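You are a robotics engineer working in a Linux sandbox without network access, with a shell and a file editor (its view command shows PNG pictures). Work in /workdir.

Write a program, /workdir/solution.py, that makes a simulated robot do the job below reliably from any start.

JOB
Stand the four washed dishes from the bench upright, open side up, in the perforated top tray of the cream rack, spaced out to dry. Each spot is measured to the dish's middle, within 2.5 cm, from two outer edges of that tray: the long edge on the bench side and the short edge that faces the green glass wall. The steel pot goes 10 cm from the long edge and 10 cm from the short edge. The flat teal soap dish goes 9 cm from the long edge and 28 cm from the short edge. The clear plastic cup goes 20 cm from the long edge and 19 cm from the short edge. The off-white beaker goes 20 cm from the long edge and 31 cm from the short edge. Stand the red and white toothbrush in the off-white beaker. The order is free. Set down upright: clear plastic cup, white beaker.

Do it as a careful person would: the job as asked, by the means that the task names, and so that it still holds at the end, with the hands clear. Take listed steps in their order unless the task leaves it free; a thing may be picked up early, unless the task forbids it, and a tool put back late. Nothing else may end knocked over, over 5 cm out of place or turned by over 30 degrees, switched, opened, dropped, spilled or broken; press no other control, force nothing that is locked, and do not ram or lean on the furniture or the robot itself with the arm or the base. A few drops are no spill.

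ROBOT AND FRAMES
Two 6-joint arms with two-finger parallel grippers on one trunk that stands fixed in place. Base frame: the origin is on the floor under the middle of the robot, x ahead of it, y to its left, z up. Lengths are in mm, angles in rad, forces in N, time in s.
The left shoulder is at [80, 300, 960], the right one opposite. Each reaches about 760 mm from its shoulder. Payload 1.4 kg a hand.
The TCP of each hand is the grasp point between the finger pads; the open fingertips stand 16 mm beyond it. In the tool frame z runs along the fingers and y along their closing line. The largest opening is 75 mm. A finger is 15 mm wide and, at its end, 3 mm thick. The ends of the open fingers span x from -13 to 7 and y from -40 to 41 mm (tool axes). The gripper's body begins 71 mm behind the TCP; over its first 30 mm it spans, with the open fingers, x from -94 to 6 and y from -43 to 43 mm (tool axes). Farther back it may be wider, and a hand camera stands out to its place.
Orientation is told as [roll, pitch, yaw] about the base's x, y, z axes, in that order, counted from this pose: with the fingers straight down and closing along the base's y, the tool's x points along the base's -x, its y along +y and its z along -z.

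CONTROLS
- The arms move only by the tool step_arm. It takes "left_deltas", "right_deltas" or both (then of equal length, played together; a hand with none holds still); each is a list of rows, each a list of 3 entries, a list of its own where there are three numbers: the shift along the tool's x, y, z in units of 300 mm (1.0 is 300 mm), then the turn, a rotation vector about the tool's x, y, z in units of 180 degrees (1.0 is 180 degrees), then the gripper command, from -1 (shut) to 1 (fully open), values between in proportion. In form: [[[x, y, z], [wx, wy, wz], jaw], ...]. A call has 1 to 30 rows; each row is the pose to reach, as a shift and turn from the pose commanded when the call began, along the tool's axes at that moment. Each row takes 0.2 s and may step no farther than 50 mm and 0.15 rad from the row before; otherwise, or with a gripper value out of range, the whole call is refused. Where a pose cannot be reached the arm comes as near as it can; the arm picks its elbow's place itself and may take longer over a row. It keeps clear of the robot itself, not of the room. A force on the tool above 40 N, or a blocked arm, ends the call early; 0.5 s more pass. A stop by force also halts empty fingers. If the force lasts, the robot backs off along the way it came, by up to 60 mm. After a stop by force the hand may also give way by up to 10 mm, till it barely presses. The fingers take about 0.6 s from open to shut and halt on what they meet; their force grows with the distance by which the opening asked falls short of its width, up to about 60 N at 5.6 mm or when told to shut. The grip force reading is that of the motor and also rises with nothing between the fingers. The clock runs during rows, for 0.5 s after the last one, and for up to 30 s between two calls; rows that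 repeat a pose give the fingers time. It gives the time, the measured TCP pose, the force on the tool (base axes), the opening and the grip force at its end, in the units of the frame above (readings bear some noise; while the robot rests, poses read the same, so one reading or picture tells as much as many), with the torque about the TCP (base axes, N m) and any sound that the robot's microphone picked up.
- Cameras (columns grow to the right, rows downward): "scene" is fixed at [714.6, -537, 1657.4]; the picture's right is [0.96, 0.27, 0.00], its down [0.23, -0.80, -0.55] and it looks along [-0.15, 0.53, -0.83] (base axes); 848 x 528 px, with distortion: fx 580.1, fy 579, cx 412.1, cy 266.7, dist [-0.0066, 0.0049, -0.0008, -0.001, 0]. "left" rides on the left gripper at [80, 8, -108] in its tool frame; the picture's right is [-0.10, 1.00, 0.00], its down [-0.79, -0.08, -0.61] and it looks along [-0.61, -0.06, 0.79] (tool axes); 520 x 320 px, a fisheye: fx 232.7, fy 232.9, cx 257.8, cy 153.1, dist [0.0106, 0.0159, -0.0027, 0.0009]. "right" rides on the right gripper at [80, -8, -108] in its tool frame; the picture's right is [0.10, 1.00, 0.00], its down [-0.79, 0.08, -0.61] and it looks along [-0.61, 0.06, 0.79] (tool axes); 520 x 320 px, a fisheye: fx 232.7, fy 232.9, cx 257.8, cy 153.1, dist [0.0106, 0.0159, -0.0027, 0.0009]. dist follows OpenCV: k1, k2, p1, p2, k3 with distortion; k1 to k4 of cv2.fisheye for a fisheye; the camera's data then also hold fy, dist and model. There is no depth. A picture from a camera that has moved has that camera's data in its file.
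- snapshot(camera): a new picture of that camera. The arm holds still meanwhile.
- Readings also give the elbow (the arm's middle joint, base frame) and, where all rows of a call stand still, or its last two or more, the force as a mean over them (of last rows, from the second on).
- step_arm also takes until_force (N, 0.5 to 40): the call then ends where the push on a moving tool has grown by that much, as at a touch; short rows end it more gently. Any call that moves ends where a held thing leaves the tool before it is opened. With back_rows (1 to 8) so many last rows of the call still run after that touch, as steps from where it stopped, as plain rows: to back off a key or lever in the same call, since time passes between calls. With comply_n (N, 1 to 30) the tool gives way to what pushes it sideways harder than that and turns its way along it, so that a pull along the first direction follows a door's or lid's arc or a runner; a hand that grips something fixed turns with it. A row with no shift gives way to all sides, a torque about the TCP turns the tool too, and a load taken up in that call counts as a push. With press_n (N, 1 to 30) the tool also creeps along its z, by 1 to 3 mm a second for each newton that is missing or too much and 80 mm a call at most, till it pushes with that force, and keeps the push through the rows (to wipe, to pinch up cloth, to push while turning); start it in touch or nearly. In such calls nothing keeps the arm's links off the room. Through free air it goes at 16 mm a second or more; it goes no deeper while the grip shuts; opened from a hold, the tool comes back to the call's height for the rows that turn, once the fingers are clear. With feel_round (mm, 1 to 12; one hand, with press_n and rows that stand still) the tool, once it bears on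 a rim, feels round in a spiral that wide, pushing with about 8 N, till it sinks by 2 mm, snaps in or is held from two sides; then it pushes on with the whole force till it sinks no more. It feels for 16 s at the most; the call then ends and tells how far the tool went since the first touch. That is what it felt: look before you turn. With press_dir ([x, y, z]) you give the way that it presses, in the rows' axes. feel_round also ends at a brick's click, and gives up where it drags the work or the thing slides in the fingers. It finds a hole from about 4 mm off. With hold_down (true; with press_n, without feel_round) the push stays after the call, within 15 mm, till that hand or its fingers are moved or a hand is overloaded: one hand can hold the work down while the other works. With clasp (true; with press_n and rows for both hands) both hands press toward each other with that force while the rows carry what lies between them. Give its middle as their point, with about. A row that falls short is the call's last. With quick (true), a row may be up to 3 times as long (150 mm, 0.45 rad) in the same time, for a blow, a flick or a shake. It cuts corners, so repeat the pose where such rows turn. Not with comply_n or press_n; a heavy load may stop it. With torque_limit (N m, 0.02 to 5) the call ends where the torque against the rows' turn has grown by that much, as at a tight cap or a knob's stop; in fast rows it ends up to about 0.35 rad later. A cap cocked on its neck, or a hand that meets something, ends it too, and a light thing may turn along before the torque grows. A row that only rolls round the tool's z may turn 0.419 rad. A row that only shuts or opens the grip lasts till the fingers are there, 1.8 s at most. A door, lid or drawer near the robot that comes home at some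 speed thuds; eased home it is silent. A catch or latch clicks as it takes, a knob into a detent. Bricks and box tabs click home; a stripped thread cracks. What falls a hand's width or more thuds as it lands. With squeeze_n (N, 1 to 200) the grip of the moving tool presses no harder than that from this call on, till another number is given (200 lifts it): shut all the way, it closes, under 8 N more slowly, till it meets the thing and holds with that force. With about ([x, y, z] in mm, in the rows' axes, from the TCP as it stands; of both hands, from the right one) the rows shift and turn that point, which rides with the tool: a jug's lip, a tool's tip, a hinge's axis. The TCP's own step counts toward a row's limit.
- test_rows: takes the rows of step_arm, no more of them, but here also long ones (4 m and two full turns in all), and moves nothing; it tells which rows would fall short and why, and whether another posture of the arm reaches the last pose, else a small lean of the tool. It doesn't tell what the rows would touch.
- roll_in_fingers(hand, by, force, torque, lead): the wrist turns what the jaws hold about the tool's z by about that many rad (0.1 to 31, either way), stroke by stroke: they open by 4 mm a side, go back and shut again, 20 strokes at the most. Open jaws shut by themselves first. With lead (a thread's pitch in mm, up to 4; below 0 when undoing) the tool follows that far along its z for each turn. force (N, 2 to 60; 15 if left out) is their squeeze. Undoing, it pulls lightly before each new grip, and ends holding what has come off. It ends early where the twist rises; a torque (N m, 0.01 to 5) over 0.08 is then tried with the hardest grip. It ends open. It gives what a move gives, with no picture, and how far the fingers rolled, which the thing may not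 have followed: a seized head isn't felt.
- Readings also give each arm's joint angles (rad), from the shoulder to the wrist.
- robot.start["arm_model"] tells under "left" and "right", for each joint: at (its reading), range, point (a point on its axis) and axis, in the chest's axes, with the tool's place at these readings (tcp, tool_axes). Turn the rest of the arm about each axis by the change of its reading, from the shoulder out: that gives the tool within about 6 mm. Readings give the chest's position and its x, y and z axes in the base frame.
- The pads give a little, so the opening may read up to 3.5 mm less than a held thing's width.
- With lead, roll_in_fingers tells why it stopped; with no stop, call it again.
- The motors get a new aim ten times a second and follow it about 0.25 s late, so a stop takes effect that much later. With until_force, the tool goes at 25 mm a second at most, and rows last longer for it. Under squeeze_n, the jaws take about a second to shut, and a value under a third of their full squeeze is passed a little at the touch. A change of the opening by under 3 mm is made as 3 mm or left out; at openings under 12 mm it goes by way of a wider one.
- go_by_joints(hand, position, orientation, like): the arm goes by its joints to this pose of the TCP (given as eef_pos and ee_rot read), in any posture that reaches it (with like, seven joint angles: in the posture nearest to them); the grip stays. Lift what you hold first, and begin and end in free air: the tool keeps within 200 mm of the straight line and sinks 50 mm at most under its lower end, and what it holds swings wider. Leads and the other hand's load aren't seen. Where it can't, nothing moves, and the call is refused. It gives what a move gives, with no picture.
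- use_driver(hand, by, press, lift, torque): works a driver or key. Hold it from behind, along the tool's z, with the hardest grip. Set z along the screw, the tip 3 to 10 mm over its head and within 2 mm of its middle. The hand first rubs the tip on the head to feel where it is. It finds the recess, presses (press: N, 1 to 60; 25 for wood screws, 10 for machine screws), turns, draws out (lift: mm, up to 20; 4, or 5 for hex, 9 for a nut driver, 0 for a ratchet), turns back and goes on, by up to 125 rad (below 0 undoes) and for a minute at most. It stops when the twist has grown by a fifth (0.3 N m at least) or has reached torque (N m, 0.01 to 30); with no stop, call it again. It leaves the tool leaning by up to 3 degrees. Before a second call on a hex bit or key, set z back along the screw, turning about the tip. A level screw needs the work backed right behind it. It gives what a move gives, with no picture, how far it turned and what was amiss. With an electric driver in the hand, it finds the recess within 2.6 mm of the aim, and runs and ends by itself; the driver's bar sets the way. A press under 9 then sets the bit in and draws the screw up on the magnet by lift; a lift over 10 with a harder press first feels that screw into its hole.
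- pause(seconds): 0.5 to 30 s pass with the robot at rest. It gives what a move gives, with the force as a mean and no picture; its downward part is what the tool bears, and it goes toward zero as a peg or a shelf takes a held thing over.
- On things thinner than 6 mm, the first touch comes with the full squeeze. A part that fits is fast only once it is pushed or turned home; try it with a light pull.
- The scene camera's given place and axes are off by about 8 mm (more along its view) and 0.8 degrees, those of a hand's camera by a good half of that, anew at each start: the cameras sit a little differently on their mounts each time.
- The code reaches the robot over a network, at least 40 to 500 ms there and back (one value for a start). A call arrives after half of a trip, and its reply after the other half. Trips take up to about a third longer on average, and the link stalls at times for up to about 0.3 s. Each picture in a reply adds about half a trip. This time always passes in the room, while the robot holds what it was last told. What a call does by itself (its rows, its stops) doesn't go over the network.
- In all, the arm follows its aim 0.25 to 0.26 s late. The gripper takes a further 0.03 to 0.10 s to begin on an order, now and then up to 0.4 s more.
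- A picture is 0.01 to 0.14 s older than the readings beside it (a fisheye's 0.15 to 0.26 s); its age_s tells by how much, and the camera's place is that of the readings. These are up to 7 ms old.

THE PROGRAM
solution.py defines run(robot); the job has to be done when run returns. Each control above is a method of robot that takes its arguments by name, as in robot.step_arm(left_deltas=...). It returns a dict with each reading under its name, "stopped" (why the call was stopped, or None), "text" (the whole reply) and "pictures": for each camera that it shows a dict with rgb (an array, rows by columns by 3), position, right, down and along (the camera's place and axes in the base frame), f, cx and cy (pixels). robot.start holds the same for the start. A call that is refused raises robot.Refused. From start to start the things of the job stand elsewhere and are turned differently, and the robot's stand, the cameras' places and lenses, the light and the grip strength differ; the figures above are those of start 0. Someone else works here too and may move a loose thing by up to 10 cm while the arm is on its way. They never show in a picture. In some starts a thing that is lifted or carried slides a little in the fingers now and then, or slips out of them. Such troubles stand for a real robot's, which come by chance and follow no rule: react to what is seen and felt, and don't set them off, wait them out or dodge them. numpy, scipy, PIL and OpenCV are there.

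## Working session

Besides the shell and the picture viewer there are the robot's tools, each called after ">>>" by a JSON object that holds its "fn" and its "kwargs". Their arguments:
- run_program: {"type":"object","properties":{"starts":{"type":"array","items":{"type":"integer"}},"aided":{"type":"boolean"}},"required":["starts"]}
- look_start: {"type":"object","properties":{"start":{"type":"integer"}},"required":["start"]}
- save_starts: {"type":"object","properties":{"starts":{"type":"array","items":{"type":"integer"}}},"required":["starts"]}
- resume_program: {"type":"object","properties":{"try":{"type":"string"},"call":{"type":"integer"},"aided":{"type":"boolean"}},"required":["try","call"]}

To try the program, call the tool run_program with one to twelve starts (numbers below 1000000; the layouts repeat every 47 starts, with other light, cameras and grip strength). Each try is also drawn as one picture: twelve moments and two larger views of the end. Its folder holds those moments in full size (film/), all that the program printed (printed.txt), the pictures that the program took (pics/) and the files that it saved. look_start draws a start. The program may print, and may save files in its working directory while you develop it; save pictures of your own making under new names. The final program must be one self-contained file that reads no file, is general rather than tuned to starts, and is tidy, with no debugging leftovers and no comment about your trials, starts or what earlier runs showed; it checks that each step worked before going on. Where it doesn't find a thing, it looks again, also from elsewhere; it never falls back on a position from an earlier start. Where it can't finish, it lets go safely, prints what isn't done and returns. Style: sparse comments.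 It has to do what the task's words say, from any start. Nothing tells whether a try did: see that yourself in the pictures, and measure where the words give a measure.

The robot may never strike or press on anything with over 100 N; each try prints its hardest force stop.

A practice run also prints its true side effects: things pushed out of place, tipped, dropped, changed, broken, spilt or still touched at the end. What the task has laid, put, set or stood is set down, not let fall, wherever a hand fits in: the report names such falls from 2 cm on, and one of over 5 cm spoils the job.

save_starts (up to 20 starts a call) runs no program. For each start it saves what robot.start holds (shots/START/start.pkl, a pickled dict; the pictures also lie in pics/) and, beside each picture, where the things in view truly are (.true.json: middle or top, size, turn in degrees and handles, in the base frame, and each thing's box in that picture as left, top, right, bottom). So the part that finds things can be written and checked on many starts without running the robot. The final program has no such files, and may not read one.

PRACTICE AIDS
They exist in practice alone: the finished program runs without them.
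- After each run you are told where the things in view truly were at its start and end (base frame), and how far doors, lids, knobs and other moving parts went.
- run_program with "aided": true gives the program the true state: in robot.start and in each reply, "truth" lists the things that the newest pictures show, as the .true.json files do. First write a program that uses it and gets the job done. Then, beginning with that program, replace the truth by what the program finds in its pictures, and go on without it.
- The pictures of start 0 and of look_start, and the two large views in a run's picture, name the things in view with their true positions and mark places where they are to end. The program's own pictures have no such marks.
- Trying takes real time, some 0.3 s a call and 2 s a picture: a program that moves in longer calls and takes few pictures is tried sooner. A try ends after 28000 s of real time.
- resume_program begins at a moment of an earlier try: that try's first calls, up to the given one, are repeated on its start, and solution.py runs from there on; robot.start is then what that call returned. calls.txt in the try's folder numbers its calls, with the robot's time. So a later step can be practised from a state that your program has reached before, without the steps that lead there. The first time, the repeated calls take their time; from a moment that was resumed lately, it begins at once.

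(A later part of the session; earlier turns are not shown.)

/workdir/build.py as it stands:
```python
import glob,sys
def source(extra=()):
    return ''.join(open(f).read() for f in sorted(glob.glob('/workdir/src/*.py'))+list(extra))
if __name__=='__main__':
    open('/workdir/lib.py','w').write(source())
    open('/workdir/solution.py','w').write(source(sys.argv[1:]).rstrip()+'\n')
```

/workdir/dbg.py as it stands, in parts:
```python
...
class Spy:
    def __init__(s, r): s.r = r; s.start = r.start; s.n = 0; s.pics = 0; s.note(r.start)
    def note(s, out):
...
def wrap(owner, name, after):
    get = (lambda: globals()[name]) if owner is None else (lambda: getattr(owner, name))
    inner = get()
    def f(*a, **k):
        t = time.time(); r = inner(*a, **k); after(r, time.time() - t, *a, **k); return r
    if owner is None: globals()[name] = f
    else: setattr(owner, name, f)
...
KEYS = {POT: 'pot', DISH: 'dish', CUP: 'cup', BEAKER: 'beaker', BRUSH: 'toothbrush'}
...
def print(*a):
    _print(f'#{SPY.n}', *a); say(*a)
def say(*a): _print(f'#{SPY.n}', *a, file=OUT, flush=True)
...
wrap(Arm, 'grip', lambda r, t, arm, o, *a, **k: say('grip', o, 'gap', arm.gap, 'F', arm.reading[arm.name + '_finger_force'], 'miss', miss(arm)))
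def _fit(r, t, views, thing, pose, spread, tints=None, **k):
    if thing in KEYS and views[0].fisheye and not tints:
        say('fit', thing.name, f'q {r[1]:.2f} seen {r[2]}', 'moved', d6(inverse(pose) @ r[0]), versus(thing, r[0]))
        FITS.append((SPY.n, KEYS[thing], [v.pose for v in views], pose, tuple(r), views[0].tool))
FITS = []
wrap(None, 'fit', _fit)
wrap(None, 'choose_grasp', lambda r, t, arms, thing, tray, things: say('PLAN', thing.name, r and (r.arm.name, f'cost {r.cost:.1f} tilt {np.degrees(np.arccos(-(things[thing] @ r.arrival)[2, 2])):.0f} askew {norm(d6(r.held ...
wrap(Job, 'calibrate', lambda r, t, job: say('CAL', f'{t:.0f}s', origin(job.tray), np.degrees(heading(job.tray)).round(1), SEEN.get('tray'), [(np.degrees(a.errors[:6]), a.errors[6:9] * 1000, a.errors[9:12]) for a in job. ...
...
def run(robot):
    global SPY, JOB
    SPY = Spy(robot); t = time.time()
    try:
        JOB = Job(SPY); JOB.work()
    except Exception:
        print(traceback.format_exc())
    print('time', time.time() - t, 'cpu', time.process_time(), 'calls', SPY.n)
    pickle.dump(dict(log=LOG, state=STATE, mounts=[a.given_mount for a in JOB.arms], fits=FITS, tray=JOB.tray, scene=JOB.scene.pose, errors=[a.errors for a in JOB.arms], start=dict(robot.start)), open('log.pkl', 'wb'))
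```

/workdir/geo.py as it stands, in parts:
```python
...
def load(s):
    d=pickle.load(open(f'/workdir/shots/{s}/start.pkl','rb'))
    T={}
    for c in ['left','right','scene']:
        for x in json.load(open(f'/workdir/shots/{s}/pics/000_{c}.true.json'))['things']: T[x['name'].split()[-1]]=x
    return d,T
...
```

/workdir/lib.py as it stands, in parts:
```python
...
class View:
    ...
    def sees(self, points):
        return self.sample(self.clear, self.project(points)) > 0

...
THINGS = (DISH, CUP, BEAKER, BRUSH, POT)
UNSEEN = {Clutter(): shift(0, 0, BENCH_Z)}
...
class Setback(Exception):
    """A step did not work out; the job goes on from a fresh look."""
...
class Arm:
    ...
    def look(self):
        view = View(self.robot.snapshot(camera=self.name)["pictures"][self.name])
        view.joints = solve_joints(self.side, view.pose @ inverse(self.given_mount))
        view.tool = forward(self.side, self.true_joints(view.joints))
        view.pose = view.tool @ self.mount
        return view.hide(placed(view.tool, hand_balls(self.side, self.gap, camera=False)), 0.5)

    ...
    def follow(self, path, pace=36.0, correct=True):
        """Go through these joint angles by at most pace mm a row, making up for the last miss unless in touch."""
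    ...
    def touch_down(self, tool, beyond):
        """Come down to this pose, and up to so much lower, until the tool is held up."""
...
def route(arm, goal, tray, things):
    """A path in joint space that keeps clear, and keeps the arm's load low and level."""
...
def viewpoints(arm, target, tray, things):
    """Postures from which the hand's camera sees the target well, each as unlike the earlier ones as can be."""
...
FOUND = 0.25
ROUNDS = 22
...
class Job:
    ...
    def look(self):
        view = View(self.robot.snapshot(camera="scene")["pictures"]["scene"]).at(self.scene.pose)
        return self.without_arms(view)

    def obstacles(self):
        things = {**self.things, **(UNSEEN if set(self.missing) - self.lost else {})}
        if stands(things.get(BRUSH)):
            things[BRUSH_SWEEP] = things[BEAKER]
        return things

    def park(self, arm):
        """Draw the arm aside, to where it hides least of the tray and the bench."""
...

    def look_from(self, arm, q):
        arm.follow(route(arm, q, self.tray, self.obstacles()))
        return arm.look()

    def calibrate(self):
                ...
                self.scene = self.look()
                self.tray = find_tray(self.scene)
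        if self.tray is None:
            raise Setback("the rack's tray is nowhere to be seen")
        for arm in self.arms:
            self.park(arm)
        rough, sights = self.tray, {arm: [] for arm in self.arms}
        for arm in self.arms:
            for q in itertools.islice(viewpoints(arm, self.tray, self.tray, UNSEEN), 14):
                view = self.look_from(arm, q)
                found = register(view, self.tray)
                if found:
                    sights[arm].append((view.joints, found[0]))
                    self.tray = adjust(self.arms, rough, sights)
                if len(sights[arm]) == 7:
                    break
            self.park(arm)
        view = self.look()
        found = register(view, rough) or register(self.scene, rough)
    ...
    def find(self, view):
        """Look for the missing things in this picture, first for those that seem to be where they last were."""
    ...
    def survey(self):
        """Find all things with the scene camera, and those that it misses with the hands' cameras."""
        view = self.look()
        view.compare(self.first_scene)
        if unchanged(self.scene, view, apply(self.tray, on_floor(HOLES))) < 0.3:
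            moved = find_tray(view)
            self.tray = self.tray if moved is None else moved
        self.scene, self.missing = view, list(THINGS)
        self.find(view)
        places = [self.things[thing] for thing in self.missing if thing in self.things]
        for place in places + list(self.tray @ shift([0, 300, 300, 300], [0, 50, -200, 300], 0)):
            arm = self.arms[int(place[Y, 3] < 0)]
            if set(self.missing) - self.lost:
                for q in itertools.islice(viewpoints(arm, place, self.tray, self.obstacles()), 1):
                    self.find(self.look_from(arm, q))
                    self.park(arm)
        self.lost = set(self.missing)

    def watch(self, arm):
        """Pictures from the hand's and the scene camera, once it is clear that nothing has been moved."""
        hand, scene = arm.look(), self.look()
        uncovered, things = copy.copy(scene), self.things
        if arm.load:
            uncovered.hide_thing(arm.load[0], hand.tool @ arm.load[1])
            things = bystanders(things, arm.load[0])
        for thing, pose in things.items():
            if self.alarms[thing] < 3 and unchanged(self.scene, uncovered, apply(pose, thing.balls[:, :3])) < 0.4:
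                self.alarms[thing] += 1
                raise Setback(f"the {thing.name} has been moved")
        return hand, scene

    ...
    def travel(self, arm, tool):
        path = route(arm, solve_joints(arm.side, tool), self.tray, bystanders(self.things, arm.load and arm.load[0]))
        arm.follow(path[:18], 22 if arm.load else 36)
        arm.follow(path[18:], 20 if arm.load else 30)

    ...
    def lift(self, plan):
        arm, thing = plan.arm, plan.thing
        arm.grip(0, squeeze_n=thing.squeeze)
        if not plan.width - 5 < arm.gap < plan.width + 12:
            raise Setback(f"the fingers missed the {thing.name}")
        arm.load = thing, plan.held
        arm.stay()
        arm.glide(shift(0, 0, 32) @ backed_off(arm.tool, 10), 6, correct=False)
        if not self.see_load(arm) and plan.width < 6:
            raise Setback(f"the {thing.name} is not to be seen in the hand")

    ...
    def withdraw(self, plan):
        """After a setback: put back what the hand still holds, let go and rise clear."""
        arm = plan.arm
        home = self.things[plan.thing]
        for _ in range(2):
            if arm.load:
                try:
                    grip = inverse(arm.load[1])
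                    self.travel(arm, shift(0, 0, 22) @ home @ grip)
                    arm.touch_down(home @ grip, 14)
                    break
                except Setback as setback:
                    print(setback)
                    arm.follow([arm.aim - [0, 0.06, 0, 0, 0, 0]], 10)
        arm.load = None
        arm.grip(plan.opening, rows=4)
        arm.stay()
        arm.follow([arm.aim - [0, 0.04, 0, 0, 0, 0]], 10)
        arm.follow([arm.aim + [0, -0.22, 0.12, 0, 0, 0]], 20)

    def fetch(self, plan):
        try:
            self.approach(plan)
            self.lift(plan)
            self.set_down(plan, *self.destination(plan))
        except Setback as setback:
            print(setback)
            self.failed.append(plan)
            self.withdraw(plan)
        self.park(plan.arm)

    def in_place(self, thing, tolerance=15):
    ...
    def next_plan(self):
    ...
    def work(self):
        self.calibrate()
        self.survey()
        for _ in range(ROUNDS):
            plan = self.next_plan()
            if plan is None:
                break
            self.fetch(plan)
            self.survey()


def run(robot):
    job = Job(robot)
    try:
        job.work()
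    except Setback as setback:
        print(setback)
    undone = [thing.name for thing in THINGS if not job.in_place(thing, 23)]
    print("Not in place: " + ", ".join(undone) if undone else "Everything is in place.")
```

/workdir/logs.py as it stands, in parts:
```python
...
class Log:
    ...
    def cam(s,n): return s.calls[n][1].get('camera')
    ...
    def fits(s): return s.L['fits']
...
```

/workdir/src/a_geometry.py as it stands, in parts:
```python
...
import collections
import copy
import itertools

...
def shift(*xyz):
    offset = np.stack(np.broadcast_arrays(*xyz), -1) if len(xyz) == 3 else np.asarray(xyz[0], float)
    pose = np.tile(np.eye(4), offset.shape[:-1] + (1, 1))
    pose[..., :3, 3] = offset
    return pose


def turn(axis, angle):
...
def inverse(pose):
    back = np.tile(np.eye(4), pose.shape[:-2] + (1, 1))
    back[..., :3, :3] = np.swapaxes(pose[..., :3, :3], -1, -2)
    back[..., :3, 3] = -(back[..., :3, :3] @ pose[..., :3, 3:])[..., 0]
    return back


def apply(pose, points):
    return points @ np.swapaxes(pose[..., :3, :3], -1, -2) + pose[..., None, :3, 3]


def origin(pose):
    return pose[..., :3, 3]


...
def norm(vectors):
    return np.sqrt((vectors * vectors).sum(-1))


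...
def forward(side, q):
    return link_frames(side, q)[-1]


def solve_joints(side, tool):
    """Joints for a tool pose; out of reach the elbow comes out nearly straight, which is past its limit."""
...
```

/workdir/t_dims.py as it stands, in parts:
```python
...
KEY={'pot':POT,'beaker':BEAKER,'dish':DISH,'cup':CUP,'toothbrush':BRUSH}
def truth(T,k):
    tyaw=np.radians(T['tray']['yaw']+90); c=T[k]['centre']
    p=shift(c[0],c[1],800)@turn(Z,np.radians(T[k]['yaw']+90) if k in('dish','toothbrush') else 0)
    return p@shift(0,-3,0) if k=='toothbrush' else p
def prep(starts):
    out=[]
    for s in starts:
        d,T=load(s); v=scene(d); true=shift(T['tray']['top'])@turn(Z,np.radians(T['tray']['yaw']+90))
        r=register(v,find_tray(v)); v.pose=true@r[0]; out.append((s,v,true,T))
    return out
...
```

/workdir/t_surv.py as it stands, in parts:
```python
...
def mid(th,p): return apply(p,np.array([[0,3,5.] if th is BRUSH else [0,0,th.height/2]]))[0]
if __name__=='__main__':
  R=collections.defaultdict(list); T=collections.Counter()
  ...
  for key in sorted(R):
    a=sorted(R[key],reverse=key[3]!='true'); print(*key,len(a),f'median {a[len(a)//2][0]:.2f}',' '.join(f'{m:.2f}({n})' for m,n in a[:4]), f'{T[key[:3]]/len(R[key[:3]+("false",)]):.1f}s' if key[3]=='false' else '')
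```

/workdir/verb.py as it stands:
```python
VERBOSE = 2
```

```bash
cd /workdir && cat > ed.py <<'E'
def sub(p,*pairs):
    p=p if p.startswith('/') else '/workdir/src/'+p; s=open(p).read()
    for a,b in pairs:
        assert s.count(a)==1,(p,a,s.count(a)); s=s.replace(a,b)
    open(p,'w').write(s)
E
python3 - <<'E'
from ed import sub
sub('i_job.py',
('''    def look_from(self, arm, q):
        arm.follow(route(arm, q, self.tray, self.obstacles()))
        return arm.look()
''','''    def views(self, arm, target, count):
        for q in itertools.islice(viewpoints(arm, target, self.tray, self.obstacles()), count):
            with contextlib.suppress(Setback):
                arm.follow(route(arm, q, self.tray, self.obstacles()))
                yield arm.look()
'''),
('''            for q in itertools.islice(viewpoints(arm, self.tray, self.tray, UNSEEN), 14):
                view = self.look_from(arm, q)
''','''            for view in self.views(arm, self.tray, 14):
'''),
('''                for q in itertools.islice(viewpoints(arm, place, self.tray, self.obstacles()), 1):
                    self.find(self.look_from(arm, q))
                    self.park(arm)
''','''                for view in self.views(arm, place, 1):
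                    self.find(view)
                self.park(arm)
'''),
('raise Setback(f"the {thing.name} has been moved")','raise Moved(f"the {thing.name} has been moved")'),
("plan.width - 5 < arm.gap","max(plan.width - 6, 0.5) < arm.gap"),
('''            self.failed.append(plan)
            self.withdraw(plan)
        self.park(plan.arm)
''','''            if not isinstance(setback, Moved):
                self.failed.append(plan)
            self.withdraw(plan)
'''),
('''        self.survey()
        for _ in range(ROUNDS):
            plan = self.next_plan()
            if plan is None:
                break
            self.fetch(plan)
            self.survey()
''','''        for rounds_left in range(ROUNDS, -1, -1):
            try:
                for arm in self.arms:
                    self.park(arm)
                self.survey()
                plan = rounds_left and self.next_plan()
                if not plan:
                    return
                self.fetch(plan)
            except Setback as setback:
                print(setback)
'''),
('''        for _ in range(2):
            if arm.load:
                try:
                    grip = inverse(arm.load[1])
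                    self.travel(arm, shift(0, 0, 22) @ home @ grip)
                    arm.touch_down(home @ grip, 14)
                    break
                except Setback as setback:
                    print(setback)
                    arm.follow([arm.aim - [0, 0.06, 0, 0, 0, 0]], 10)
''','''        for rise in (0, 0.07, 0.07):
            if arm.load:
                with contextlib.suppress(Setback):
                    grip = inverse(arm.load[1])
                    arm.follow([arm.aim - [0, rise, 0, 0, 0, 0]], 10)
                    self.travel(arm, shift(0, 0, 22) @ home @ grip)
                    arm.touch_down(home @ grip, 14)
                    break
'''))
sub('e_arm.py',('''PADS = ''','''class Moved(Setback):
    """A thing is no longer where it was."""


PADS = '''))
sub('a_geometry.py',("import copy\n","import contextlib\nimport copy\n"))
sub('/workdir/dbg.py',
("def _fit(r, t, views, thing, pose, spread, tints=None, **k):\n    if thing in KEYS and views[0].fisheye and not tints:\n        say('fit', thing.name, f'q {r[1]:.2f} seen {r[2]}',",
 "def _fit(r, t, views, thing, pose, spread, tint=None, **k):\n    if thing in KEYS and views[0].fisheye and tint is None:\n        say('fit', len(views), thing.name, f'q {r[1]:.2f} seen {r[2]:.0f} ev {r[3]:.1f}',"),
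("FITS.append((SPY.n, KEYS[thing], [v.pose for v in views], pose, tuple(r), views[0].tool))","FITS.append((SPY.n - 1, KEYS[thing], [v.pose for v in views], pose, tuple(r), views[0].tool))"),
("arms, thing, tray, things: say","arms, thing, tray, things, failed: say"),
("def run(robot):\n    global SPY, JOB\n    SPY = Spy(robot); t = time.time()\n    try:\n        JOB = Job(SPY); JOB.work()",
'''def _unch(r, t, a, b, pts):
    if r < 0.7: say('unchanged', round(r, 2), origin(inverse(JOB.tray) @ shift(pts.mean(0))).round().tolist())
wrap(None, 'unchanged', _unch)
wrap(Job, 'locate', lambda r, t, job, view, thing, stayed: (r is None or stayed[0] < .35 or view.fisheye) and say('locate', thing.name, 'hand' if view.fisheye else '', f'stayed {stayed[0]:.2f}', r is not None))
def _init(r, t, job, robot):
    global JOB; JOB = job
wrap(Job, '__init__', _init)
_run = run
def run(robot):
    global SPY
    SPY = Spy(robot); t = time.time()
    try:
        _run(SPY)'''),
("s.r = r; s.start = r.start;","s.r = r; s.start = r.start; s.Refused = r.Refused;"),
("    print('time', time.time() - t, 'cpu', time.process_time(), 'calls', SPY.n)","    print(f'time {time.time() - t:.0f} cpu {time.process_time():.0f}')"))
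E
python3 build.py verb.py dbg.py; grep -h "grip 0" runs/011_*/dbg.txt | awk '{print $5}' | sort -n | tr '\n' ' '; cat > /tmp/a.py <<'E'
import sys; sys.path.insert(0,'/workdir')
from logs import *
for run in ['011_start6','011_start1']:
  g=Log(run)
  for n,k,vp,guess,r,tool in g.fits()[::6]:
    side=1 if g.cam(n)=='left' else -1; q=solve_joints(side,tool); R=turn(Z,-q[0])[:3,:3]
    print(k,[(R@(origin(forward(side,q+d))-origin(tool))).round().tolist() for d in ([0,-.04,0,0,0,0],[0,-.26,.12,0,0,0],[0,-.07,.04,0,0,0],[0,-.3,.22,0,0,0])])
E
python3 /tmp/a.py
cat > t_find.py <<'E'
from t_surv import *
def job_for(v,tr):
    j=Job.__new__(Job); j.tray=tr; j.things={}; j.missing=list(THINGS); j.doubts=[]; j.lost=set(); return j
REC=[]
_s=lib_sightings=None
import lib
inner=lib.sightings
def spy(view,thing,tray,tipped):
    r=inner(view,thing,tray,tipped); REC.append((thing,r)); return r
lib.sightings=spy
if __name__=='__main__':
  R=collections.defaultdict(list); t0=time.time()
  for s in eval(sys.argv[1]):
    (s,v,tr,T),=prep([s]); v.changed=0; j=job_for(v,tr); REC.clear(); j.find(v)
    for th,r in REC:
        k=[a for a in KEY if KEY[a] is th][0]; c=np.array(T[k]['centre']); vis=v.sees(apply(truth(T,k),th.balls[:,:3])).mean()
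        good=max([m for m,q in r if norm(mid(th,q)-c)<8]+[0]); bad=max([m for m,q in r if norm(mid(th,q)-c)>=8]+[0]); far=max([m for m,q in r if norm(mid(th,q)-c)>=60]+[0])
        if vis>.8: R[k,'true'].append((good,s)); R[k,'lead'].append((good-bad,s))
        elif bad>max(good,FOUND): print('hidden & false',s,k,round(vis,2),round(good,2),round(bad,2))
        R[k,'far'].append((-far,s))
  for key in sorted(R):
    a=sorted(R[key]); print(*key,len(a),f'median {a[len(a)//2][0]:.2f}',' '.join(f'{m:.2f}({n})' for m,n in a[:5]))
  print(time.time()-t0)
E
time python3 t_find.py 'range(67)'
```

```text
0.0 1.6 1.8 1.8 2.0 2.0 2.0 2.1 2.2 2.2 2.2 5.1 5.1 5.4 5.5 6.1 6.1 6.2 6.2 6.3 6.3 6.6 6.6 6.6 6.7 6.8 7.0 7.0 7.1 7.2 13.8 14.4 14.4 14.4 14.4 14.6 57.3 57.6 57.7 58.1 58.1 58.1 58.2 58.6 58.7 58.8 58.9 59.7 59.7 59.8 59.9 60.1 60.2 60.3 60.8 dish [[3.0, 0.0, 21.0], [-19.0, 0.0, 92.0], [-5.0, -0.0, 23.0], [-42.0, -0.0, 76.0]]
dish [[2.0, -0.0, 17.0], [-25.0, -0.0, 71.0], [-8.0, -0.0, 18.0], [-51.0, -0.0, 54.0]]
cup [[2.0, 0.0, 15.0], [-25.0, -0.0, 47.0], [-9.0, -0.0, 11.0], [-53.0, -0.0, 20.0]]
beaker [[2.0, 0.0, 14.0], [-28.0, 0.0, 54.0], [-9.0, 0.0, 14.0], [-54.0, 0.0, 38.0]]
toothbrush [[4.0, 0.0, 24.0], [-11.0, -0.0, 107.0], [-3.0, 0.0, 27.0], [-31.0, -0.0, 91.0]]
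pot [[3.0, -0.0, 23.0], [-15.0, 0.0, 104.0], [-4.0, 0.0, 26.0], [-35.0, 0.0, 88.0]]
pot [[3.0, -0.0, 22.0], [-16.0, -0.0, 100.0], [-4.0, -0.0, 25.0], [-35.0, -0.0, 86.0]]
dish [[3.0, -0.0, 25.0], [-14.0, 0.0, 111.0], [-3.0, -0.0, 28.0], [-34.0, -0.0, 93.0]]
dish [[2.0, -0.0, 14.0], [-26.0, -0.0, 49.0], [-9.0, 0.0, 12.0], [-54.0, -0.0, 28.0]]
cup [[2.0, -0.0, 14.0], [-26.0, -0.0, 45.0], [-9.0, -0.0, 11.0], [-54.0, 0.0, 22.0]]
beaker [[2.0, 0.0, 25.0], [-17.0, 0.0, 112.0], [-4.0, 0.0, 28.0], [-34.0, 0.0, 94.0]]
toothbrush [[4.0, -0.0, 24.0], [-7.0, -0.0, 111.0], [-1.0, 0.0, 28.0], [-24.0, 0.0, 97.0]]
pot [[3.0, 0.0, 23.0], [-17.0, 0.0, 102.0], [-4.0, -0.0, 25.0], [-38.0, -0.0, 84.0]]
beaker far 67 median -0.19 -0.28(55) -0.27(5) -0.27(18) -0.26(52) -0.26(12)
beaker lead 67 median 0.30 0.17(63) 0.19(52) 0.19(1) 0.19(34) 0.20(47)
beaker true 67 median 0.54 0.38(50) 0.38(47) 0.38(63) 0.39(3) 0.41(27)
cup far 67 median -0.16 -0.27(29) -0.27(55) -0.26(11) -0.26(16) -0.25(46)
cup lead 67 median 0.31 0.06(11) 0.09(55) 0.12(29) 0.12(46) 0.15(16)
cup true 67 median 0.48 0.32(11) 0.35(55) 0.37(45) 0.38(46) 0.38(30)
dish far 67 median 0.00 0.00(0) 0.00(1) 0.00(2) 0.00(3) 0.00(4)
dish lead 66 median 0.26 0.06(51) 0.07(56) 0.08(36) 0.11(4) 0.11(18)
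dish true 66 median 0.54 0.34(51) 0.35(4) 0.37(36) 0.39(56) 0.42(65)
pot far 67 median 0.00 -0.21(51) -0.14(61) -0.14(53) -0.14(52) -0.13(41)
pot lead 64 median 0.29 0.13(61) 0.19(5) 0.20(14) 0.21(22) 0.21(17)
pot true 64 median 0.51 0.46(61) 0.46(49) 0.47(2) 0.47(19) 0.47(41)
toothbrush far 67 median 0.00 -0.34(2) -0.33(23) -0.33(66) -0.32(45) -0.32(0)
toothbrush lead 67 median 0.19 -0.18(52) 0.05(48) 0.07(12) 0.10(36) 0.12(44)
toothbrush true 67 median 0.50 0.00(52) 0.35(48) 0.35(33) 0.36(12) 0.37(30)
194.88521885871887
real	3m15.408s
user	3m30.820s
sys	0m11.604s
```

```bash
cd /workdir; python3 build.py verb.py dbg.py && python3 -c "import solution"
```

```text
(no output)
```

>>> {"fn": "run_program", "kwargs": {"starts": [6,17,24,60,105,190,11,52,36,148], "aided": true}}

```text
start 6: the program ran to its end; ended at 176 s after 94 calls; force stops 0; side effects: none; picture: runs/012_start6/film.png
truly, at the start (base frame, mm): steel pot middle [728.0, -260.0, 826.0], turned -90.0 degrees; top rack tray top [440.0, -50.0, 820.0], turned -90.0 degrees; soap dish middle [653.0, 245.0, 808.0], turned -90.0 degrees; clear dosing cup middle [697.0, -110.0, 835.0], turned -90.0 degrees; white beaker middle [718.0, 38.0, 843.0], turned 62.0 degrees; old toothbrush middle [715.0, -47.0, 805.0], turned -90.0 degrees
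truly, at the end (base frame, mm): steel pot middle [728.0, -260.0, 826.0], turned -90.0 degrees; top rack tray top [440.0, -50.0, 820.0], turned -90.0 degrees; soap dish middle [488.0, 39.0, 828.0], turned -130.0 degrees; clear dosing cup middle [376.0, -50.0, 855.0], turned -112.0 degrees; white beaker middle [718.0, 38.0, 843.0], turned 62.0 degrees; old toothbrush middle [715.0, -47.0, 805.0], turned -90.0 degrees
truly, parts that move: frosted sliding door slides from 0 (shut) to 650 (open) mm: 650 at the start, 650 to 650 on the way, 650 at the end; green bench drawer slides from 0 (shut) to 330 (open) mm: 0 at the start, 0 to 0 on the way, 0 at the end; yellow bench drawer slides from 0 (shut) to 330 (open) mm: 0 at the start, 0 to 0 on the way, 0 at the end
#94 Traceback (most recent call last):
  File "solution.py", line 1460, in run
    _run(SPY)
    ~~~~^^^^^
  File "solution.py", line 1386, in run
    job.work()
    ~~~~~~~~^^
  File "solution.py", line 1375, in work
    plan = rounds_left and self.next_plan()
                           ~~~~~~~~~~~~~~^^
  File "solution.py", line 1363, in next_plan
    plan = choose_grasp(self.arms, thing, self.tray, self.things, self.failed)
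  File "solution.py", line 1417, in f
    t = time.time(); r = inner(*a, **k); after(r, time.time() - t, *a, **k); return r
                         ~~~~~^^^^^^^^^
  File "solution.py", line 1029, in choose_grasp
    staying, best, bound = bystanders(things, thing), None, np.inf
                           ~~~~~~~~~~^^^^^^^^^^^^^^^
  File "solution.py", line 1022, in bystanders
    riders = [thing] + [BRUSH] * (thing is BEAKER and stands(things.get(BRUSH)))
                       ~~~~~~~~^~~~~~~~~~~~~~~~~~~~~~~~~~~~~~~~~~~~~~~~~~~~~~~~~
TypeError: can't multiply sequence by non-int of type 'numpy.bool'

#94 time 229 cpu 30

start 17: the program ran to its end; ended at 187 s after 93 calls; force stops 0; side effects: none; picture: runs/012_start17/film.png
truly, at the start (base frame, mm): steel pot middle [728.0, -210.0, 826.0], turned -90.0 degrees; top rack tray top [440.0, 0.0, 820.0], turned -90.0 degrees; soap dish middle [754.0, 308.0, 808.0], turned -90.0 degrees; clear dosing cup middle [697.0, -60.0, 835.0], turned -90.0 degrees; white beaker middle [759.0, 120.0, 843.0], turned -127.0 degrees; old toothbrush middle [715.0, 3.0, 805.0], turned -90.0 degrees
truly, at the end (base frame, mm): steel pot middle [728.0, -210.0, 826.0], turned -90.0 degrees; top rack tray top [440.0, 0.0, 820.0], turned -90.0 degrees; soap dish middle [485.0, 87.0, 828.0], turned -91.0 degrees; clear dosing cup middle [376.0, 2.0, 855.0], turned -85.0 degrees; white beaker middle [759.0, 120.0, 843.0], turned -127.0 degrees; old toothbrush middle [715.0, 3.0, 805.0], turned -90.0 degrees
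truly, parts that move: frosted sliding door slides from 0 (shut) to 650 (open) mm: 650 at the start, 650 to 650 on the way, 650 at the end; green bench drawer slides from 0 (shut) to 330 (open) mm: 0 at the start, 0 to 0 on the way, 0 at the end; yellow bench drawer slides from 0 (shut) to 330 (open) mm: 0 at the start, 0 to 0 on the way, 0 at the end
solution.py:1428: RuntimeWarning: invalid value encountered in arccos
  return f"err {apply(inverse(JOB.tray) @ pose, np.array([mid]))[0] - apply(inverse(true), np.array([t['centre']], float))[0]} tilt {t['tilt']}/{np.degrees(np.arccos(abs(pose[2, 0 if thing is BRUSH else 2]))):.0f}"
#93 Traceback (most recent call last):
  File "solution.py", line 1460, in run
    _run(SPY)
    ~~~~^^^^^
  File "solution.py", line 1386, in run
    job.work()
    ~~~~~~~~^^
  File "solution.py", line 1375, in work
    plan = rounds_left and self.next_plan()
                           ~~~~~~~~~~~~~~^^
  File "solution.py", line 1363, in next_plan
    plan = choose_grasp(self.arms, thing, self.tray, self.things, self.failed)
  File "solution.py", line 1417, in f
    t = time.time(); r = inner(*a, **k); after(r, time.time() - t, *a, **k); return r
                         ~~~~~^^^^^^^^^
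  File "solution.py", line 1029, in choose_grasp
    staying, best, bound = bystanders(things, thing), None, np.inf
                           ~~~~~~~~~~^^^^^^^^^^^^^^^
  File "solution.py", line 1022, in bystanders
    riders = [thing] + [BRUSH] * (thing is BEAKER and stands(things.get(BRUSH)))
                       ~~~~~~~~^~~~~~~~~~~~~~~~~~~~~~~~~~~~~~~~~~~~~~~~~~~~~~~~~
TypeError: can't multiply sequence by non-int of type 'numpy.bool'

#93 time 244 cpu 28

start 24: the program ran to its end; ended at 169 s after 92 calls; force stops 0; side effects: none; picture: runs/012_start24/film.png
truly, at the start (base frame, mm): steel pot middle [728.0, -210.0, 826.0], turned -90.0 degrees; top rack tray top [440.0, 0.0, 820.0], turned -90.0 degrees; soap dish middle [707.0, 261.0, 808.0], turned -90.0 degrees; clear dosing cup middle [697.0, -60.0, 835.0], turned -90.0 degrees; white beaker middle [810.0, 128.0, 843.0], turned -41.0 degrees; old toothbrush middle [715.0, 3.0, 805.0], turned -90.0 degrees
truly, at the end (base frame, mm): steel pot middle [728.0, -210.0, 826.0], turned -90.0 degrees; top rack tray top [440.0, 0.0, 820.0], turned -90.0 degrees; soap dish middle [487.0, 89.0, 828.0], turned -130.0 degrees; clear dosing cup middle [374.0, -5.0, 855.0], turned -66.0 degrees; white beaker middle [810.0, 128.0, 843.0], turned -41.0 degrees; old toothbrush middle [715.0, 3.0, 805.0], turned -90.0 degrees
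truly, parts that move: frosted sliding door slides from 0 (shut) to 650 (open) mm: 650 at the start, 650 to 650 on the way, 650 at the end; green bench drawer slides from 0 (shut) to 330 (open) mm: 0 at the start, 0 to 0 on the way, 0 at the end; yellow bench drawer slides from 0 (shut) to 330 (open) mm: 0 at the start, 0 to 0 on the way, 0 at the end
#92 Traceback (most recent call last):
  File "solution.py", line 1460, in run
    _run(SPY)
    ~~~~^^^^^
  File "solution.py", line 1386, in run
    job.work()
    ~~~~~~~~^^
  File "solution.py", line 1375, in work
    plan = rounds_left and self.next_plan()
                           ~~~~~~~~~~~~~~^^
  File "solution.py", line 1363, in next_plan
    plan = choose_grasp(self.arms, thing, self.tray, self.things, self.failed)
  File "solution.py", line 1417, in f
    t = time.time(); r = inner(*a, **k); after(r, time.time() - t, *a, **k); return r
                         ~~~~~^^^^^^^^^
  File "solution.py", line 1029, in choose_grasp
    staying, best, bound = bystanders(things, thing), None, np.inf
                           ~~~~~~~~~~^^^^^^^^^^^^^^^
  File "solution.py", line 1022, in bystanders
    riders = [thing] + [BRUSH] * (thing is BEAKER and stands(things.get(BRUSH)))
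                       ~~~~~~~~^~~~~~~~~~~~~~~~~~~~~~~~~~~~~~~~~~~~~~~~~~~~~~~~~
TypeError: can't multiply sequence by non-int of type 'numpy.bool'

#92 time 224 cpu 27

start 60: the program ran to its end; ended at 212 s after 107 calls; force stops 0; side effects: none; picture: runs/012_start60/film.png
truly, at the start (base frame, mm): steel pot middle [678.0, -260.0, 826.0], turned -90.0 degrees; top rack tray top [390.0, -50.0, 820.0], turned -90.0 degrees; soap dish middle [784.0, 208.0, 808.0], turned -90.0 degrees; clear dosing cup middle [647.0, -110.0, 835.0], turned -90.0 degrees; white beaker middle [679.0, 45.0, 843.0], turned 147.0 degrees; old toothbrush middle [665.0, -47.0, 805.0], turned -90.0 degrees; yellow bench drawer middle [754.0, -347.0, 669.0], slid to 0.0 (shut 0.0, open 330.0); green bench drawer middle [754.0, 200.0, 669.0], slid to 0.0 (shut 0.0, open 330.0)
truly, at the end (base frame, mm): steel pot middle [678.0, -260.0, 826.0], turned -90.0 degrees; top rack tray top [390.0, -50.0, 820.0], turned -90.0 degrees; soap dish middle [439.0, 35.0, 828.0], turned -91.0 degrees; clear dosing cup middle [323.0, -47.0, 855.0], turned -91.0 degrees; white beaker middle [679.0, 45.0, 843.0], turned 147.0 degrees; old toothbrush middle [665.0, -47.0, 805.0], turned -90.0 degrees
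truly, parts that move: yellow bench drawer slides from 0 (shut) to 330 (open) mm: 0 at the start, 0 to 0 on the way, 0 at the end; green bench drawer slides from 0 (shut) to 330 (open) mm: 0 at the start, 0 to 0 on the way, 0 at the end
#43 the soap dish has been moved
solution.py:1428: RuntimeWarning: invalid value encountered in arccos
  return f"err {apply(inverse(JOB.tray) @ pose, np.array([mid]))[0] - apply(inverse(true), np.array([t['centre']], float))[0]} tilt {t['tilt']}/{np.degrees(np.arccos(abs(pose[2, 0 if thing is BRUSH else 2]))):.0f}"
#107 Traceback (most recent call last):
  File "solution.py", line 1460, in run
    _run(SPY)
    ~~~~^^^^^
  File "solution.py", line 1386, in run
    job.work()
    ~~~~~~~~^^
  File "solution.py", line 1375, in work
    plan = rounds_left and self.next_plan()
                           ~~~~~~~~~~~~~~^^
  File "solution.py", line 1363, in next_plan
    plan = choose_grasp(self.arms, thing, self.tray, self.things, self.failed)
  File "solution.py", line 1417, in f
    t = time.time(); r = inner(*a, **k); after(r, time.time() - t, *a, **k); return r
                         ~~~~~^^^^^^^^^
  File "solution.py", line 1029, in choose_grasp
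    staying, best, bound = bystanders(things, thing), None, np.inf
                           ~~~~~~~~~~^^^^^^^^^^^^^^^
  File "solution.py", line 1022, in bystanders
    riders = [thing] + [BRUSH] * (thing is BEAKER and stands(things.get(BRUSH)))
                       ~~~~~~~~^~~~~~~~~~~~~~~~~~~~~~~~~~~~~~~~~~~~~~~~~~~~~~~~~
TypeError: can't multiply sequence by non-int of type 'numpy.bool'

#107 time 275 cpu 35

start 105: the program ran to its end; ended at 184 s after 106 calls; force stops 0; side effects: none; picture: runs/012_start105/film.png
truly, at the start (base frame, mm): steel pot middle [728.0, -260.0, 826.0], turned -90.0 degrees; top rack tray top [440.0, -50.0, 820.0], turned -90.0 degrees; soap dish middle [773.0, 286.0, 808.0], turned -90.0 degrees; clear dosing cup middle [697.0, -110.0, 835.0], turned -90.0 degrees; white beaker middle [627.0, 85.0, 843.0], turned 12.0 degrees; old toothbrush middle [715.0, -47.0, 805.0], turned -90.0 degrees
truly, at the end (base frame, mm): steel pot middle [728.0, -260.0, 826.0], turned -90.0 degrees; top rack tray top [440.0, -50.0, 820.0], turned -90.0 degrees; soap dish middle [486.0, 37.0, 828.0], turned -88.0 degrees; clear dosing cup middle [380.0, -47.0, 855.0], turned -74.0 degrees; white beaker middle [627.0, 85.0, 843.0], turned 12.0 degrees; old toothbrush middle [715.0, -47.0, 805.0], turned -90.0 degrees
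truly, parts that move: green bench drawer slides from 0 (shut) to 330 (open) mm: 0 at the start, 0 to 0 on the way, 0 at the end; yellow bench drawer slides from 0 (shut) to 330 (open) mm: 0 at the start, 0 to 0 on the way, 0 at the end
#69 the clear cup is not where it seemed to be
#106 Traceback (most recent call last):
  File "solution.py", line 1460, in run
    _run(SPY)
    ~~~~^^^^^
  File "solution.py", line 1386, in run
    job.work()
    ~~~~~~~~^^
  File "solution.py", line 1375, in work
    plan = rounds_left and self.next_plan()
                           ~~~~~~~~~~~~~~^^
  File "solution.py", line 1363, in next_plan
    plan = choose_grasp(self.arms, thing, self.tray, self.things, self.failed)
  File "solution.py", line 1417, in f
    t = time.time(); r = inner(*a, **k); after(r, time.time() - t, *a, **k); return r
                         ~~~~~^^^^^^^^^
  File "solution.py", line 1029, in choose_grasp
    staying, best, bound = bystanders(things, thing), None, np.inf
                           ~~~~~~~~~~^^^^^^^^^^^^^^^
  File "solution.py", line 1022, in bystanders
    riders = [thing] + [BRUSH] * (thing is BEAKER and stands(things.get(BRUSH)))
                       ~~~~~~~~^~~~~~~~~~~~~~~~~~~~~~~~~~~~~~~~~~~~~~~~~~~~~~~~~
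TypeError: can't multiply sequence by non-int of type 'numpy.bool'

#106 time 258 cpu 33

start 190: the program ran to its end; ended at 187 s after 94 calls; force stops 0; side effects: none; picture: runs/012_start190/film.png
truly, at the start (base frame, mm): steel pot middle [678.0, -160.0, 826.0], turned -90.0 degrees; top rack tray top [390.0, 50.0, 820.0], turned -90.0 degrees; soap dish middle [632.0, 163.0, 808.0], turned -90.0 degrees; clear dosing cup middle [647.0, -10.0, 835.0], turned -90.0 degrees; white beaker middle [747.0, 166.0, 843.0], turned 177.0 degrees; old toothbrush middle [665.0, 53.0, 805.0], turned -90.0 degrees; green bench drawer middle [754.0, 300.0, 669.0], slid to 0.0 (shut 0.0, open 330.0); yellow bench drawer middle [754.0, -247.0, 669.0], slid to 0.0 (shut 0.0, open 330.0)
truly, at the end (base frame, mm): steel pot middle [678.0, -160.0, 826.0], turned -90.0 degrees; top rack tray top [390.0, 50.0, 820.0], turned -90.0 degrees; soap dish middle [436.0, 140.0, 828.0], turned -90.0 degrees; clear dosing cup middle [327.0, 48.0, 855.0], turned -119.0 degrees; white beaker middle [747.0, 166.0, 843.0], turned 177.0 degrees; old toothbrush middle [665.0, 53.0, 805.0], turned -90.0 degrees
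truly, parts that move: green bench drawer slides from 0 (shut) to 330 (open) mm: 0 at the start, 0 to 0 on the way, 0 at the end; yellow bench drawer slides from 0 (shut) to 330 (open) mm: 0 at the start, 0 to 0 on the way, 0 at the end
#94 Traceback (most recent call last):
  File "solution.py", line 1460, in run
    _run(SPY)
    ~~~~^^^^^
  File "solution.py", line 1386, in run
    job.work()
    ~~~~~~~~^^
  File "solution.py", line 1375, in work
    plan = rounds_left and self.next_plan()
                           ~~~~~~~~~~~~~~^^
  File "solution.py", line 1363, in next_plan
    plan = choose_grasp(self.arms, thing, self.tray, self.things, self.failed)
  File "solution.py", line 1417, in f
    t = time.time(); r = inner(*a, **k); after(r, time.time() - t, *a, **k); return r
                         ~~~~~^^^^^^^^^
  File "solution.py", line 1029, in choose_grasp
    staying, best, bound = bystanders(things, thing), None, np.inf
                           ~~~~~~~~~~^^^^^^^^^^^^^^^
  File "solution.py", line 1022, in bystanders
    riders = [thing] + [BRUSH] * (thing is BEAKER and stands(things.get(BRUSH)))
                       ~~~~~~~~^~~~~~~~~~~~~~~~~~~~~~~~~~~~~~~~~~~~~~~~~~~~~~~~~
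TypeError: can't multiply sequence by non-int of type 'numpy.bool'

#94 time 241 cpu 28

start 11: the program ran to its end; ended at 168 s after 101 calls; force stops 0; side effects: none; picture: runs/012_start11/film.png
truly, at the start (base frame, mm): steel pot middle [728.0, -260.0, 826.0], turned -90.0 degrees; top rack tray top [440.0, -50.0, 820.0], turned -90.0 degrees; soap dish middle [773.0, 286.0, 808.0], turned -90.0 degrees; clear dosing cup middle [697.0, -110.0, 835.0], turned -90.0 degrees; white beaker middle [627.0, 85.0, 843.0], turned 12.0 degrees; old toothbrush middle [715.0, -47.0, 805.0], turned -90.0 degrees
truly, at the end (base frame, mm): steel pot middle [728.0, -260.0, 826.0], turned -90.0 degrees; top rack tray top [440.0, -50.0, 820.0], turned -90.0 degrees; soap dish middle [483.0, 40.0, 828.0], turned -91.0 degrees; clear dosing cup middle [374.0, -48.0, 855.0], turned -113.0 degrees; white beaker middle [627.0, 85.0, 843.0], turned 12.0 degrees; old toothbrush middle [715.0, -47.0, 805.0], turned -90.0 degrees
truly, parts that move: frosted sliding door slides from 0 (shut) to 650 (open) mm: 650 at the start, 650 to 650 on the way, 650 at the end; green bench drawer slides from 0 (shut) to 330 (open) mm: 0 at the start, 0 to 0 on the way, 0 at the end; yellow bench drawer slides from 0 (shut) to 330 (open) mm: 0 at the start, 0 to 0 on the way, 0 at the end
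solution.py:1428: RuntimeWarning: invalid value encountered in arccos
  return f"err {apply(inverse(JOB.tray) @ pose, np.array([mid]))[0] - apply(inverse(true), np.array([t['centre']], float))[0]} tilt {t['tilt']}/{np.degrees(np.arccos(abs(pose[2, 0 if thing is BRUSH else 2]))):.0f}"
#101 Traceback (most recent call last):
  File "solution.py", line 1460, in run
    _run(SPY)
    ~~~~^^^^^
  File "solution.py", line 1386, in run
    job.work()
    ~~~~~~~~^^
  File "solution.py", line 1375, in work
    plan = rounds_left and self.next_plan()
                           ~~~~~~~~~~~~~~^^
  File "solution.py", line 1363, in next_plan
    plan = choose_grasp(self.arms, thing, self.tray, self.things, self.failed)
  File "solution.py", line 1417, in f
    t = time.time(); r = inner(*a, **k); after(r, time.time() - t, *a, **k); return r
                         ~~~~~^^^^^^^^^
  File "solution.py", line 1029, in choose_grasp
    staying, best, bound = bystanders(things, thing), None, np.inf
                           ~~~~~~~~~~^^^^^^^^^^^^^^^
  File "solution.py", line 1022, in bystanders
    riders = [thing] + [BRUSH] * (thing is BEAKER and stands(things.get(BRUSH)))
                       ~~~~~~~~^~~~~~~~~~~~~~~~~~~~~~~~~~~~~~~~~~~~~~~~~~~~~~~~~
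TypeError: can't multiply sequence by non-int of type 'numpy.bool'

#101 time 227 cpu 29

start 52: the program ran to its end; ended at 200 s after 102 calls; force stops 0; side effects: none; picture: runs/012_start52/film.png
truly, at the start (base frame, mm): steel pot middle [678.0, -260.0, 826.0], turned -90.0 degrees; top rack tray top [390.0, -50.0, 820.0], turned -90.0 degrees; soap dish middle [652.0, 245.0, 808.0], turned -90.0 degrees; clear dosing cup middle [647.0, -110.0, 835.0], turned -90.0 degrees; white beaker middle [704.0, 38.0, 843.0], turned 80.0 degrees; old toothbrush middle [665.0, -47.0, 805.0], turned -90.0 degrees; yellow bench drawer middle [754.0, -347.0, 669.0], slid to 0.0 (shut 0.0, open 330.0); green bench drawer middle [754.0, 200.0, 669.0], slid to 0.0 (shut 0.0, open 330.0)
truly, at the end (base frame, mm): steel pot middle [678.0, -260.0, 826.0], turned -90.0 degrees; top rack tray top [390.0, -50.0, 820.0], turned -90.0 degrees; soap dish middle [433.0, 40.0, 828.0], turned -89.0 degrees; clear dosing cup middle [322.0, -50.0, 855.0], turned -71.0 degrees; white beaker middle [704.0, 38.0, 843.0], turned 80.0 degrees; old toothbrush middle [665.0, -47.0, 805.0], turned -90.0 degrees
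truly, parts that move: yellow bench drawer slides from 0 (shut) to 330 (open) mm: 0 at the start, 0 to 0 on the way, 0 at the end; green bench drawer slides from 0 (shut) to 330 (open) mm: 0 at the start, 0 to 0 on the way, 0 at the end
#102 Traceback (most recent call last):
  File "solution.py", line 1460, in run
    _run(SPY)
    ~~~~^^^^^
  File "solution.py", line 1386, in run
    job.work()
    ~~~~~~~~^^
  File "solution.py", line 1375, in work
    plan = rounds_left and self.next_plan()
                           ~~~~~~~~~~~~~~^^
  File "solution.py", line 1363, in next_plan
    plan = choose_grasp(self.arms, thing, self.tray, self.things, self.failed)
  File "solution.py", line 1417, in f
    t = time.time(); r = inner(*a, **k); after(r, time.time() - t, *a, **k); return r
                         ~~~~~^^^^^^^^^
  File "solution.py", line 1029, in choose_grasp
    staying, best, bound = bystanders(things, thing), None, np.inf
                           ~~~~~~~~~~^^^^^^^^^^^^^^^
  File "solution.py", line 1022, in bystanders
    riders = [thing] + [BRUSH] * (thing is BEAKER and stands(things.get(BRUSH)))
                       ~~~~~~~~^~~~~~~~~~~~~~~~~~~~~~~~~~~~~~~~~~~~~~~~~~~~~~~~~
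TypeError: can't multiply sequence by non-int of type 'numpy.bool'

#102 time 252 cpu 30

start 36: the program ran to its end; ended at 161 s after 94 calls; force stops 0; side effects: none; picture: runs/012_start36/film.png
truly, at the start (base frame, mm): steel pot middle [804.0, 154.0, 826.0], turned -45.0 degrees; top rack tray top [453.0, 99.0, 820.0], turned -45.0 degrees; soap dish middle [565.0, 564.0, 808.0], turned -45.0 degrees; clear dosing cup middle [677.0, 239.0, 835.0], turned -45.0 degrees; white beaker middle [622.0, 454.0, 843.0], turned -126.0 degrees; old toothbrush middle [645.0, 296.0, 805.0], turned -45.0 degrees; green bench drawer middle [533.0, 533.0, 669.0], slid to 0.0 (shut 0.0, open 330.0)
truly, at the end (base frame, mm): steel pot middle [804.0, 154.0, 826.0], turned -45.0 degrees; top rack tray top [453.0, 99.0, 820.0], turned -45.0 degrees; soap dish middle [425.0, 188.0, 828.0], turned -45.0 degrees; clear dosing cup middle [408.0, 50.0, 855.0], turned -42.0 degrees; white beaker middle [622.0, 454.0, 843.0], turned -126.0 degrees; old toothbrush middle [645.0, 296.0, 805.0], turned -45.0 degrees; green bench drawer middle [533.0, 533.0, 669.0], slid to 0.0 (shut 0.0, open 330.0)
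truly, parts that move: green bench drawer slides from 0 (shut) to 330 (open) mm: 0 at the start, 0 to 0 on the way, 0 at the end; yellow bench drawer slides from 0 (shut) to 330 (open) mm: 0 at the start, 0 to 0 on the way, 0 at the end
#94 Traceback (most recent call last):
  File "solution.py", line 1460, in run
    _run(SPY)
    ~~~~^^^^^
  File "solution.py", line 1386, in run
    job.work()
    ~~~~~~~~^^
  File "solution.py", line 1375, in work
    plan = rounds_left and self.next_plan()
                           ~~~~~~~~~~~~~~^^
  File "solution.py", line 1363, in next_plan
    plan = choose_grasp(self.arms, thing, self.tray, self.things, self.failed)
  File "solution.py", line 1417, in f
    t = time.time(); r = inner(*a, **k); after(r, time.time() - t, *a, **k); return r
                         ~~~~~^^^^^^^^^
  File "solution.py", line 1029, in choose_grasp
    staying, best, bound = bystanders(things, thing), None, np.inf
                           ~~~~~~~~~~^^^^^^^^^^^^^^^
  File "solution.py", line 1022, in bystanders
    riders = [thing] + [BRUSH] * (thing is BEAKER and stands(things.get(BRUSH)))
                       ~~~~~~~~^~~~~~~~~~~~~~~~~~~~~~~~~~~~~~~~~~~~~~~~~~~~~~~~~
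TypeError: can't multiply sequence by non-int of type 'numpy.bool'

#94 time 221 cpu 29

start 148: the program ran to its end; ended at 188 s after 95 calls; force stops 0; side effects: none; picture: runs/012_start148/film.png
truly, at the start (base frame, mm): steel pot middle [678.0, -260.0, 826.0], turned -90.0 degrees; top rack tray top [390.0, -50.0, 820.0], turned -90.0 degrees; soap dish middle [708.0, 211.0, 808.0], turned -90.0 degrees; clear dosing cup middle [647.0, -110.0, 835.0], turned -90.0 degrees; white beaker middle [703.0, 34.0, 843.0], turned 105.0 degrees; old toothbrush middle [665.0, -47.0, 805.0], turned -90.0 degrees; yellow bench drawer middle [754.0, -347.0, 669.0], slid to 0.0 (shut 0.0, open 330.0); green bench drawer middle [754.0, 200.0, 669.0], slid to 0.0 (shut 0.0, open 330.0)
truly, at the end (base frame, mm): steel pot middle [678.0, -260.0, 826.0], turned -90.0 degrees; top rack tray top [390.0, -50.0, 820.0], turned -90.0 degrees; soap dish middle [438.0, 38.0, 828.0], turned -87.0 degrees; clear dosing cup middle [320.0, -53.0, 855.0], turned -71.0 degrees; white beaker middle [703.0, 34.0, 843.0], turned 105.0 degrees; old toothbrush middle [665.0, -47.0, 805.0], turned -90.0 degrees
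truly, parts that move: yellow bench drawer slides from 0 (shut) to 330 (open) mm: 0 at the start, 0 to 0 on the way, 0 at the end; green bench drawer slides from 0 (shut) to 330 (open) mm: 0 at the start, 0 to 0 on the way, 0 at the end
#95 Traceback (most recent call last):
  File "solution.py", line 1460, in run
    _run(SPY)
    ~~~~^^^^^
  File "solution.py", line 1386, in run
    job.work()
    ~~~~~~~~^^
  File "solution.py", line 1375, in work
    plan = rounds_left and self.next_plan()
                           ~~~~~~~~~~~~~~^^
  File "solution.py", line 1363, in next_plan
    plan = choose_grasp(self.arms, thing, self.tray, self.things, self.failed)
  File "solution.py", line 1417, in f
    t = time.time(); r = inner(*a, **k); after(r, time.time() - t, *a, **k); return r
                         ~~~~~^^^^^^^^^
  File "solution.py", line 1029, in choose_grasp
    staying, best, bound = bystanders(things, thing), None, np.inf
                           ~~~~~~~~~~^^^^^^^^^^^^^^^
  File "solution.py", line 1022, in bystanders
    riders = [thing] + [BRUSH] * (thing is BEAKER and stands(things.get(BRUSH)))
                       ~~~~~~~~^~~~~~~~~~~~~~~~~~~~~~~~~~~~~~~~~~~~~~~~~~~~~~~~~
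TypeError: can't multiply sequence by non-int of type 'numpy.bool'

#95 time 245 cpu 28
```

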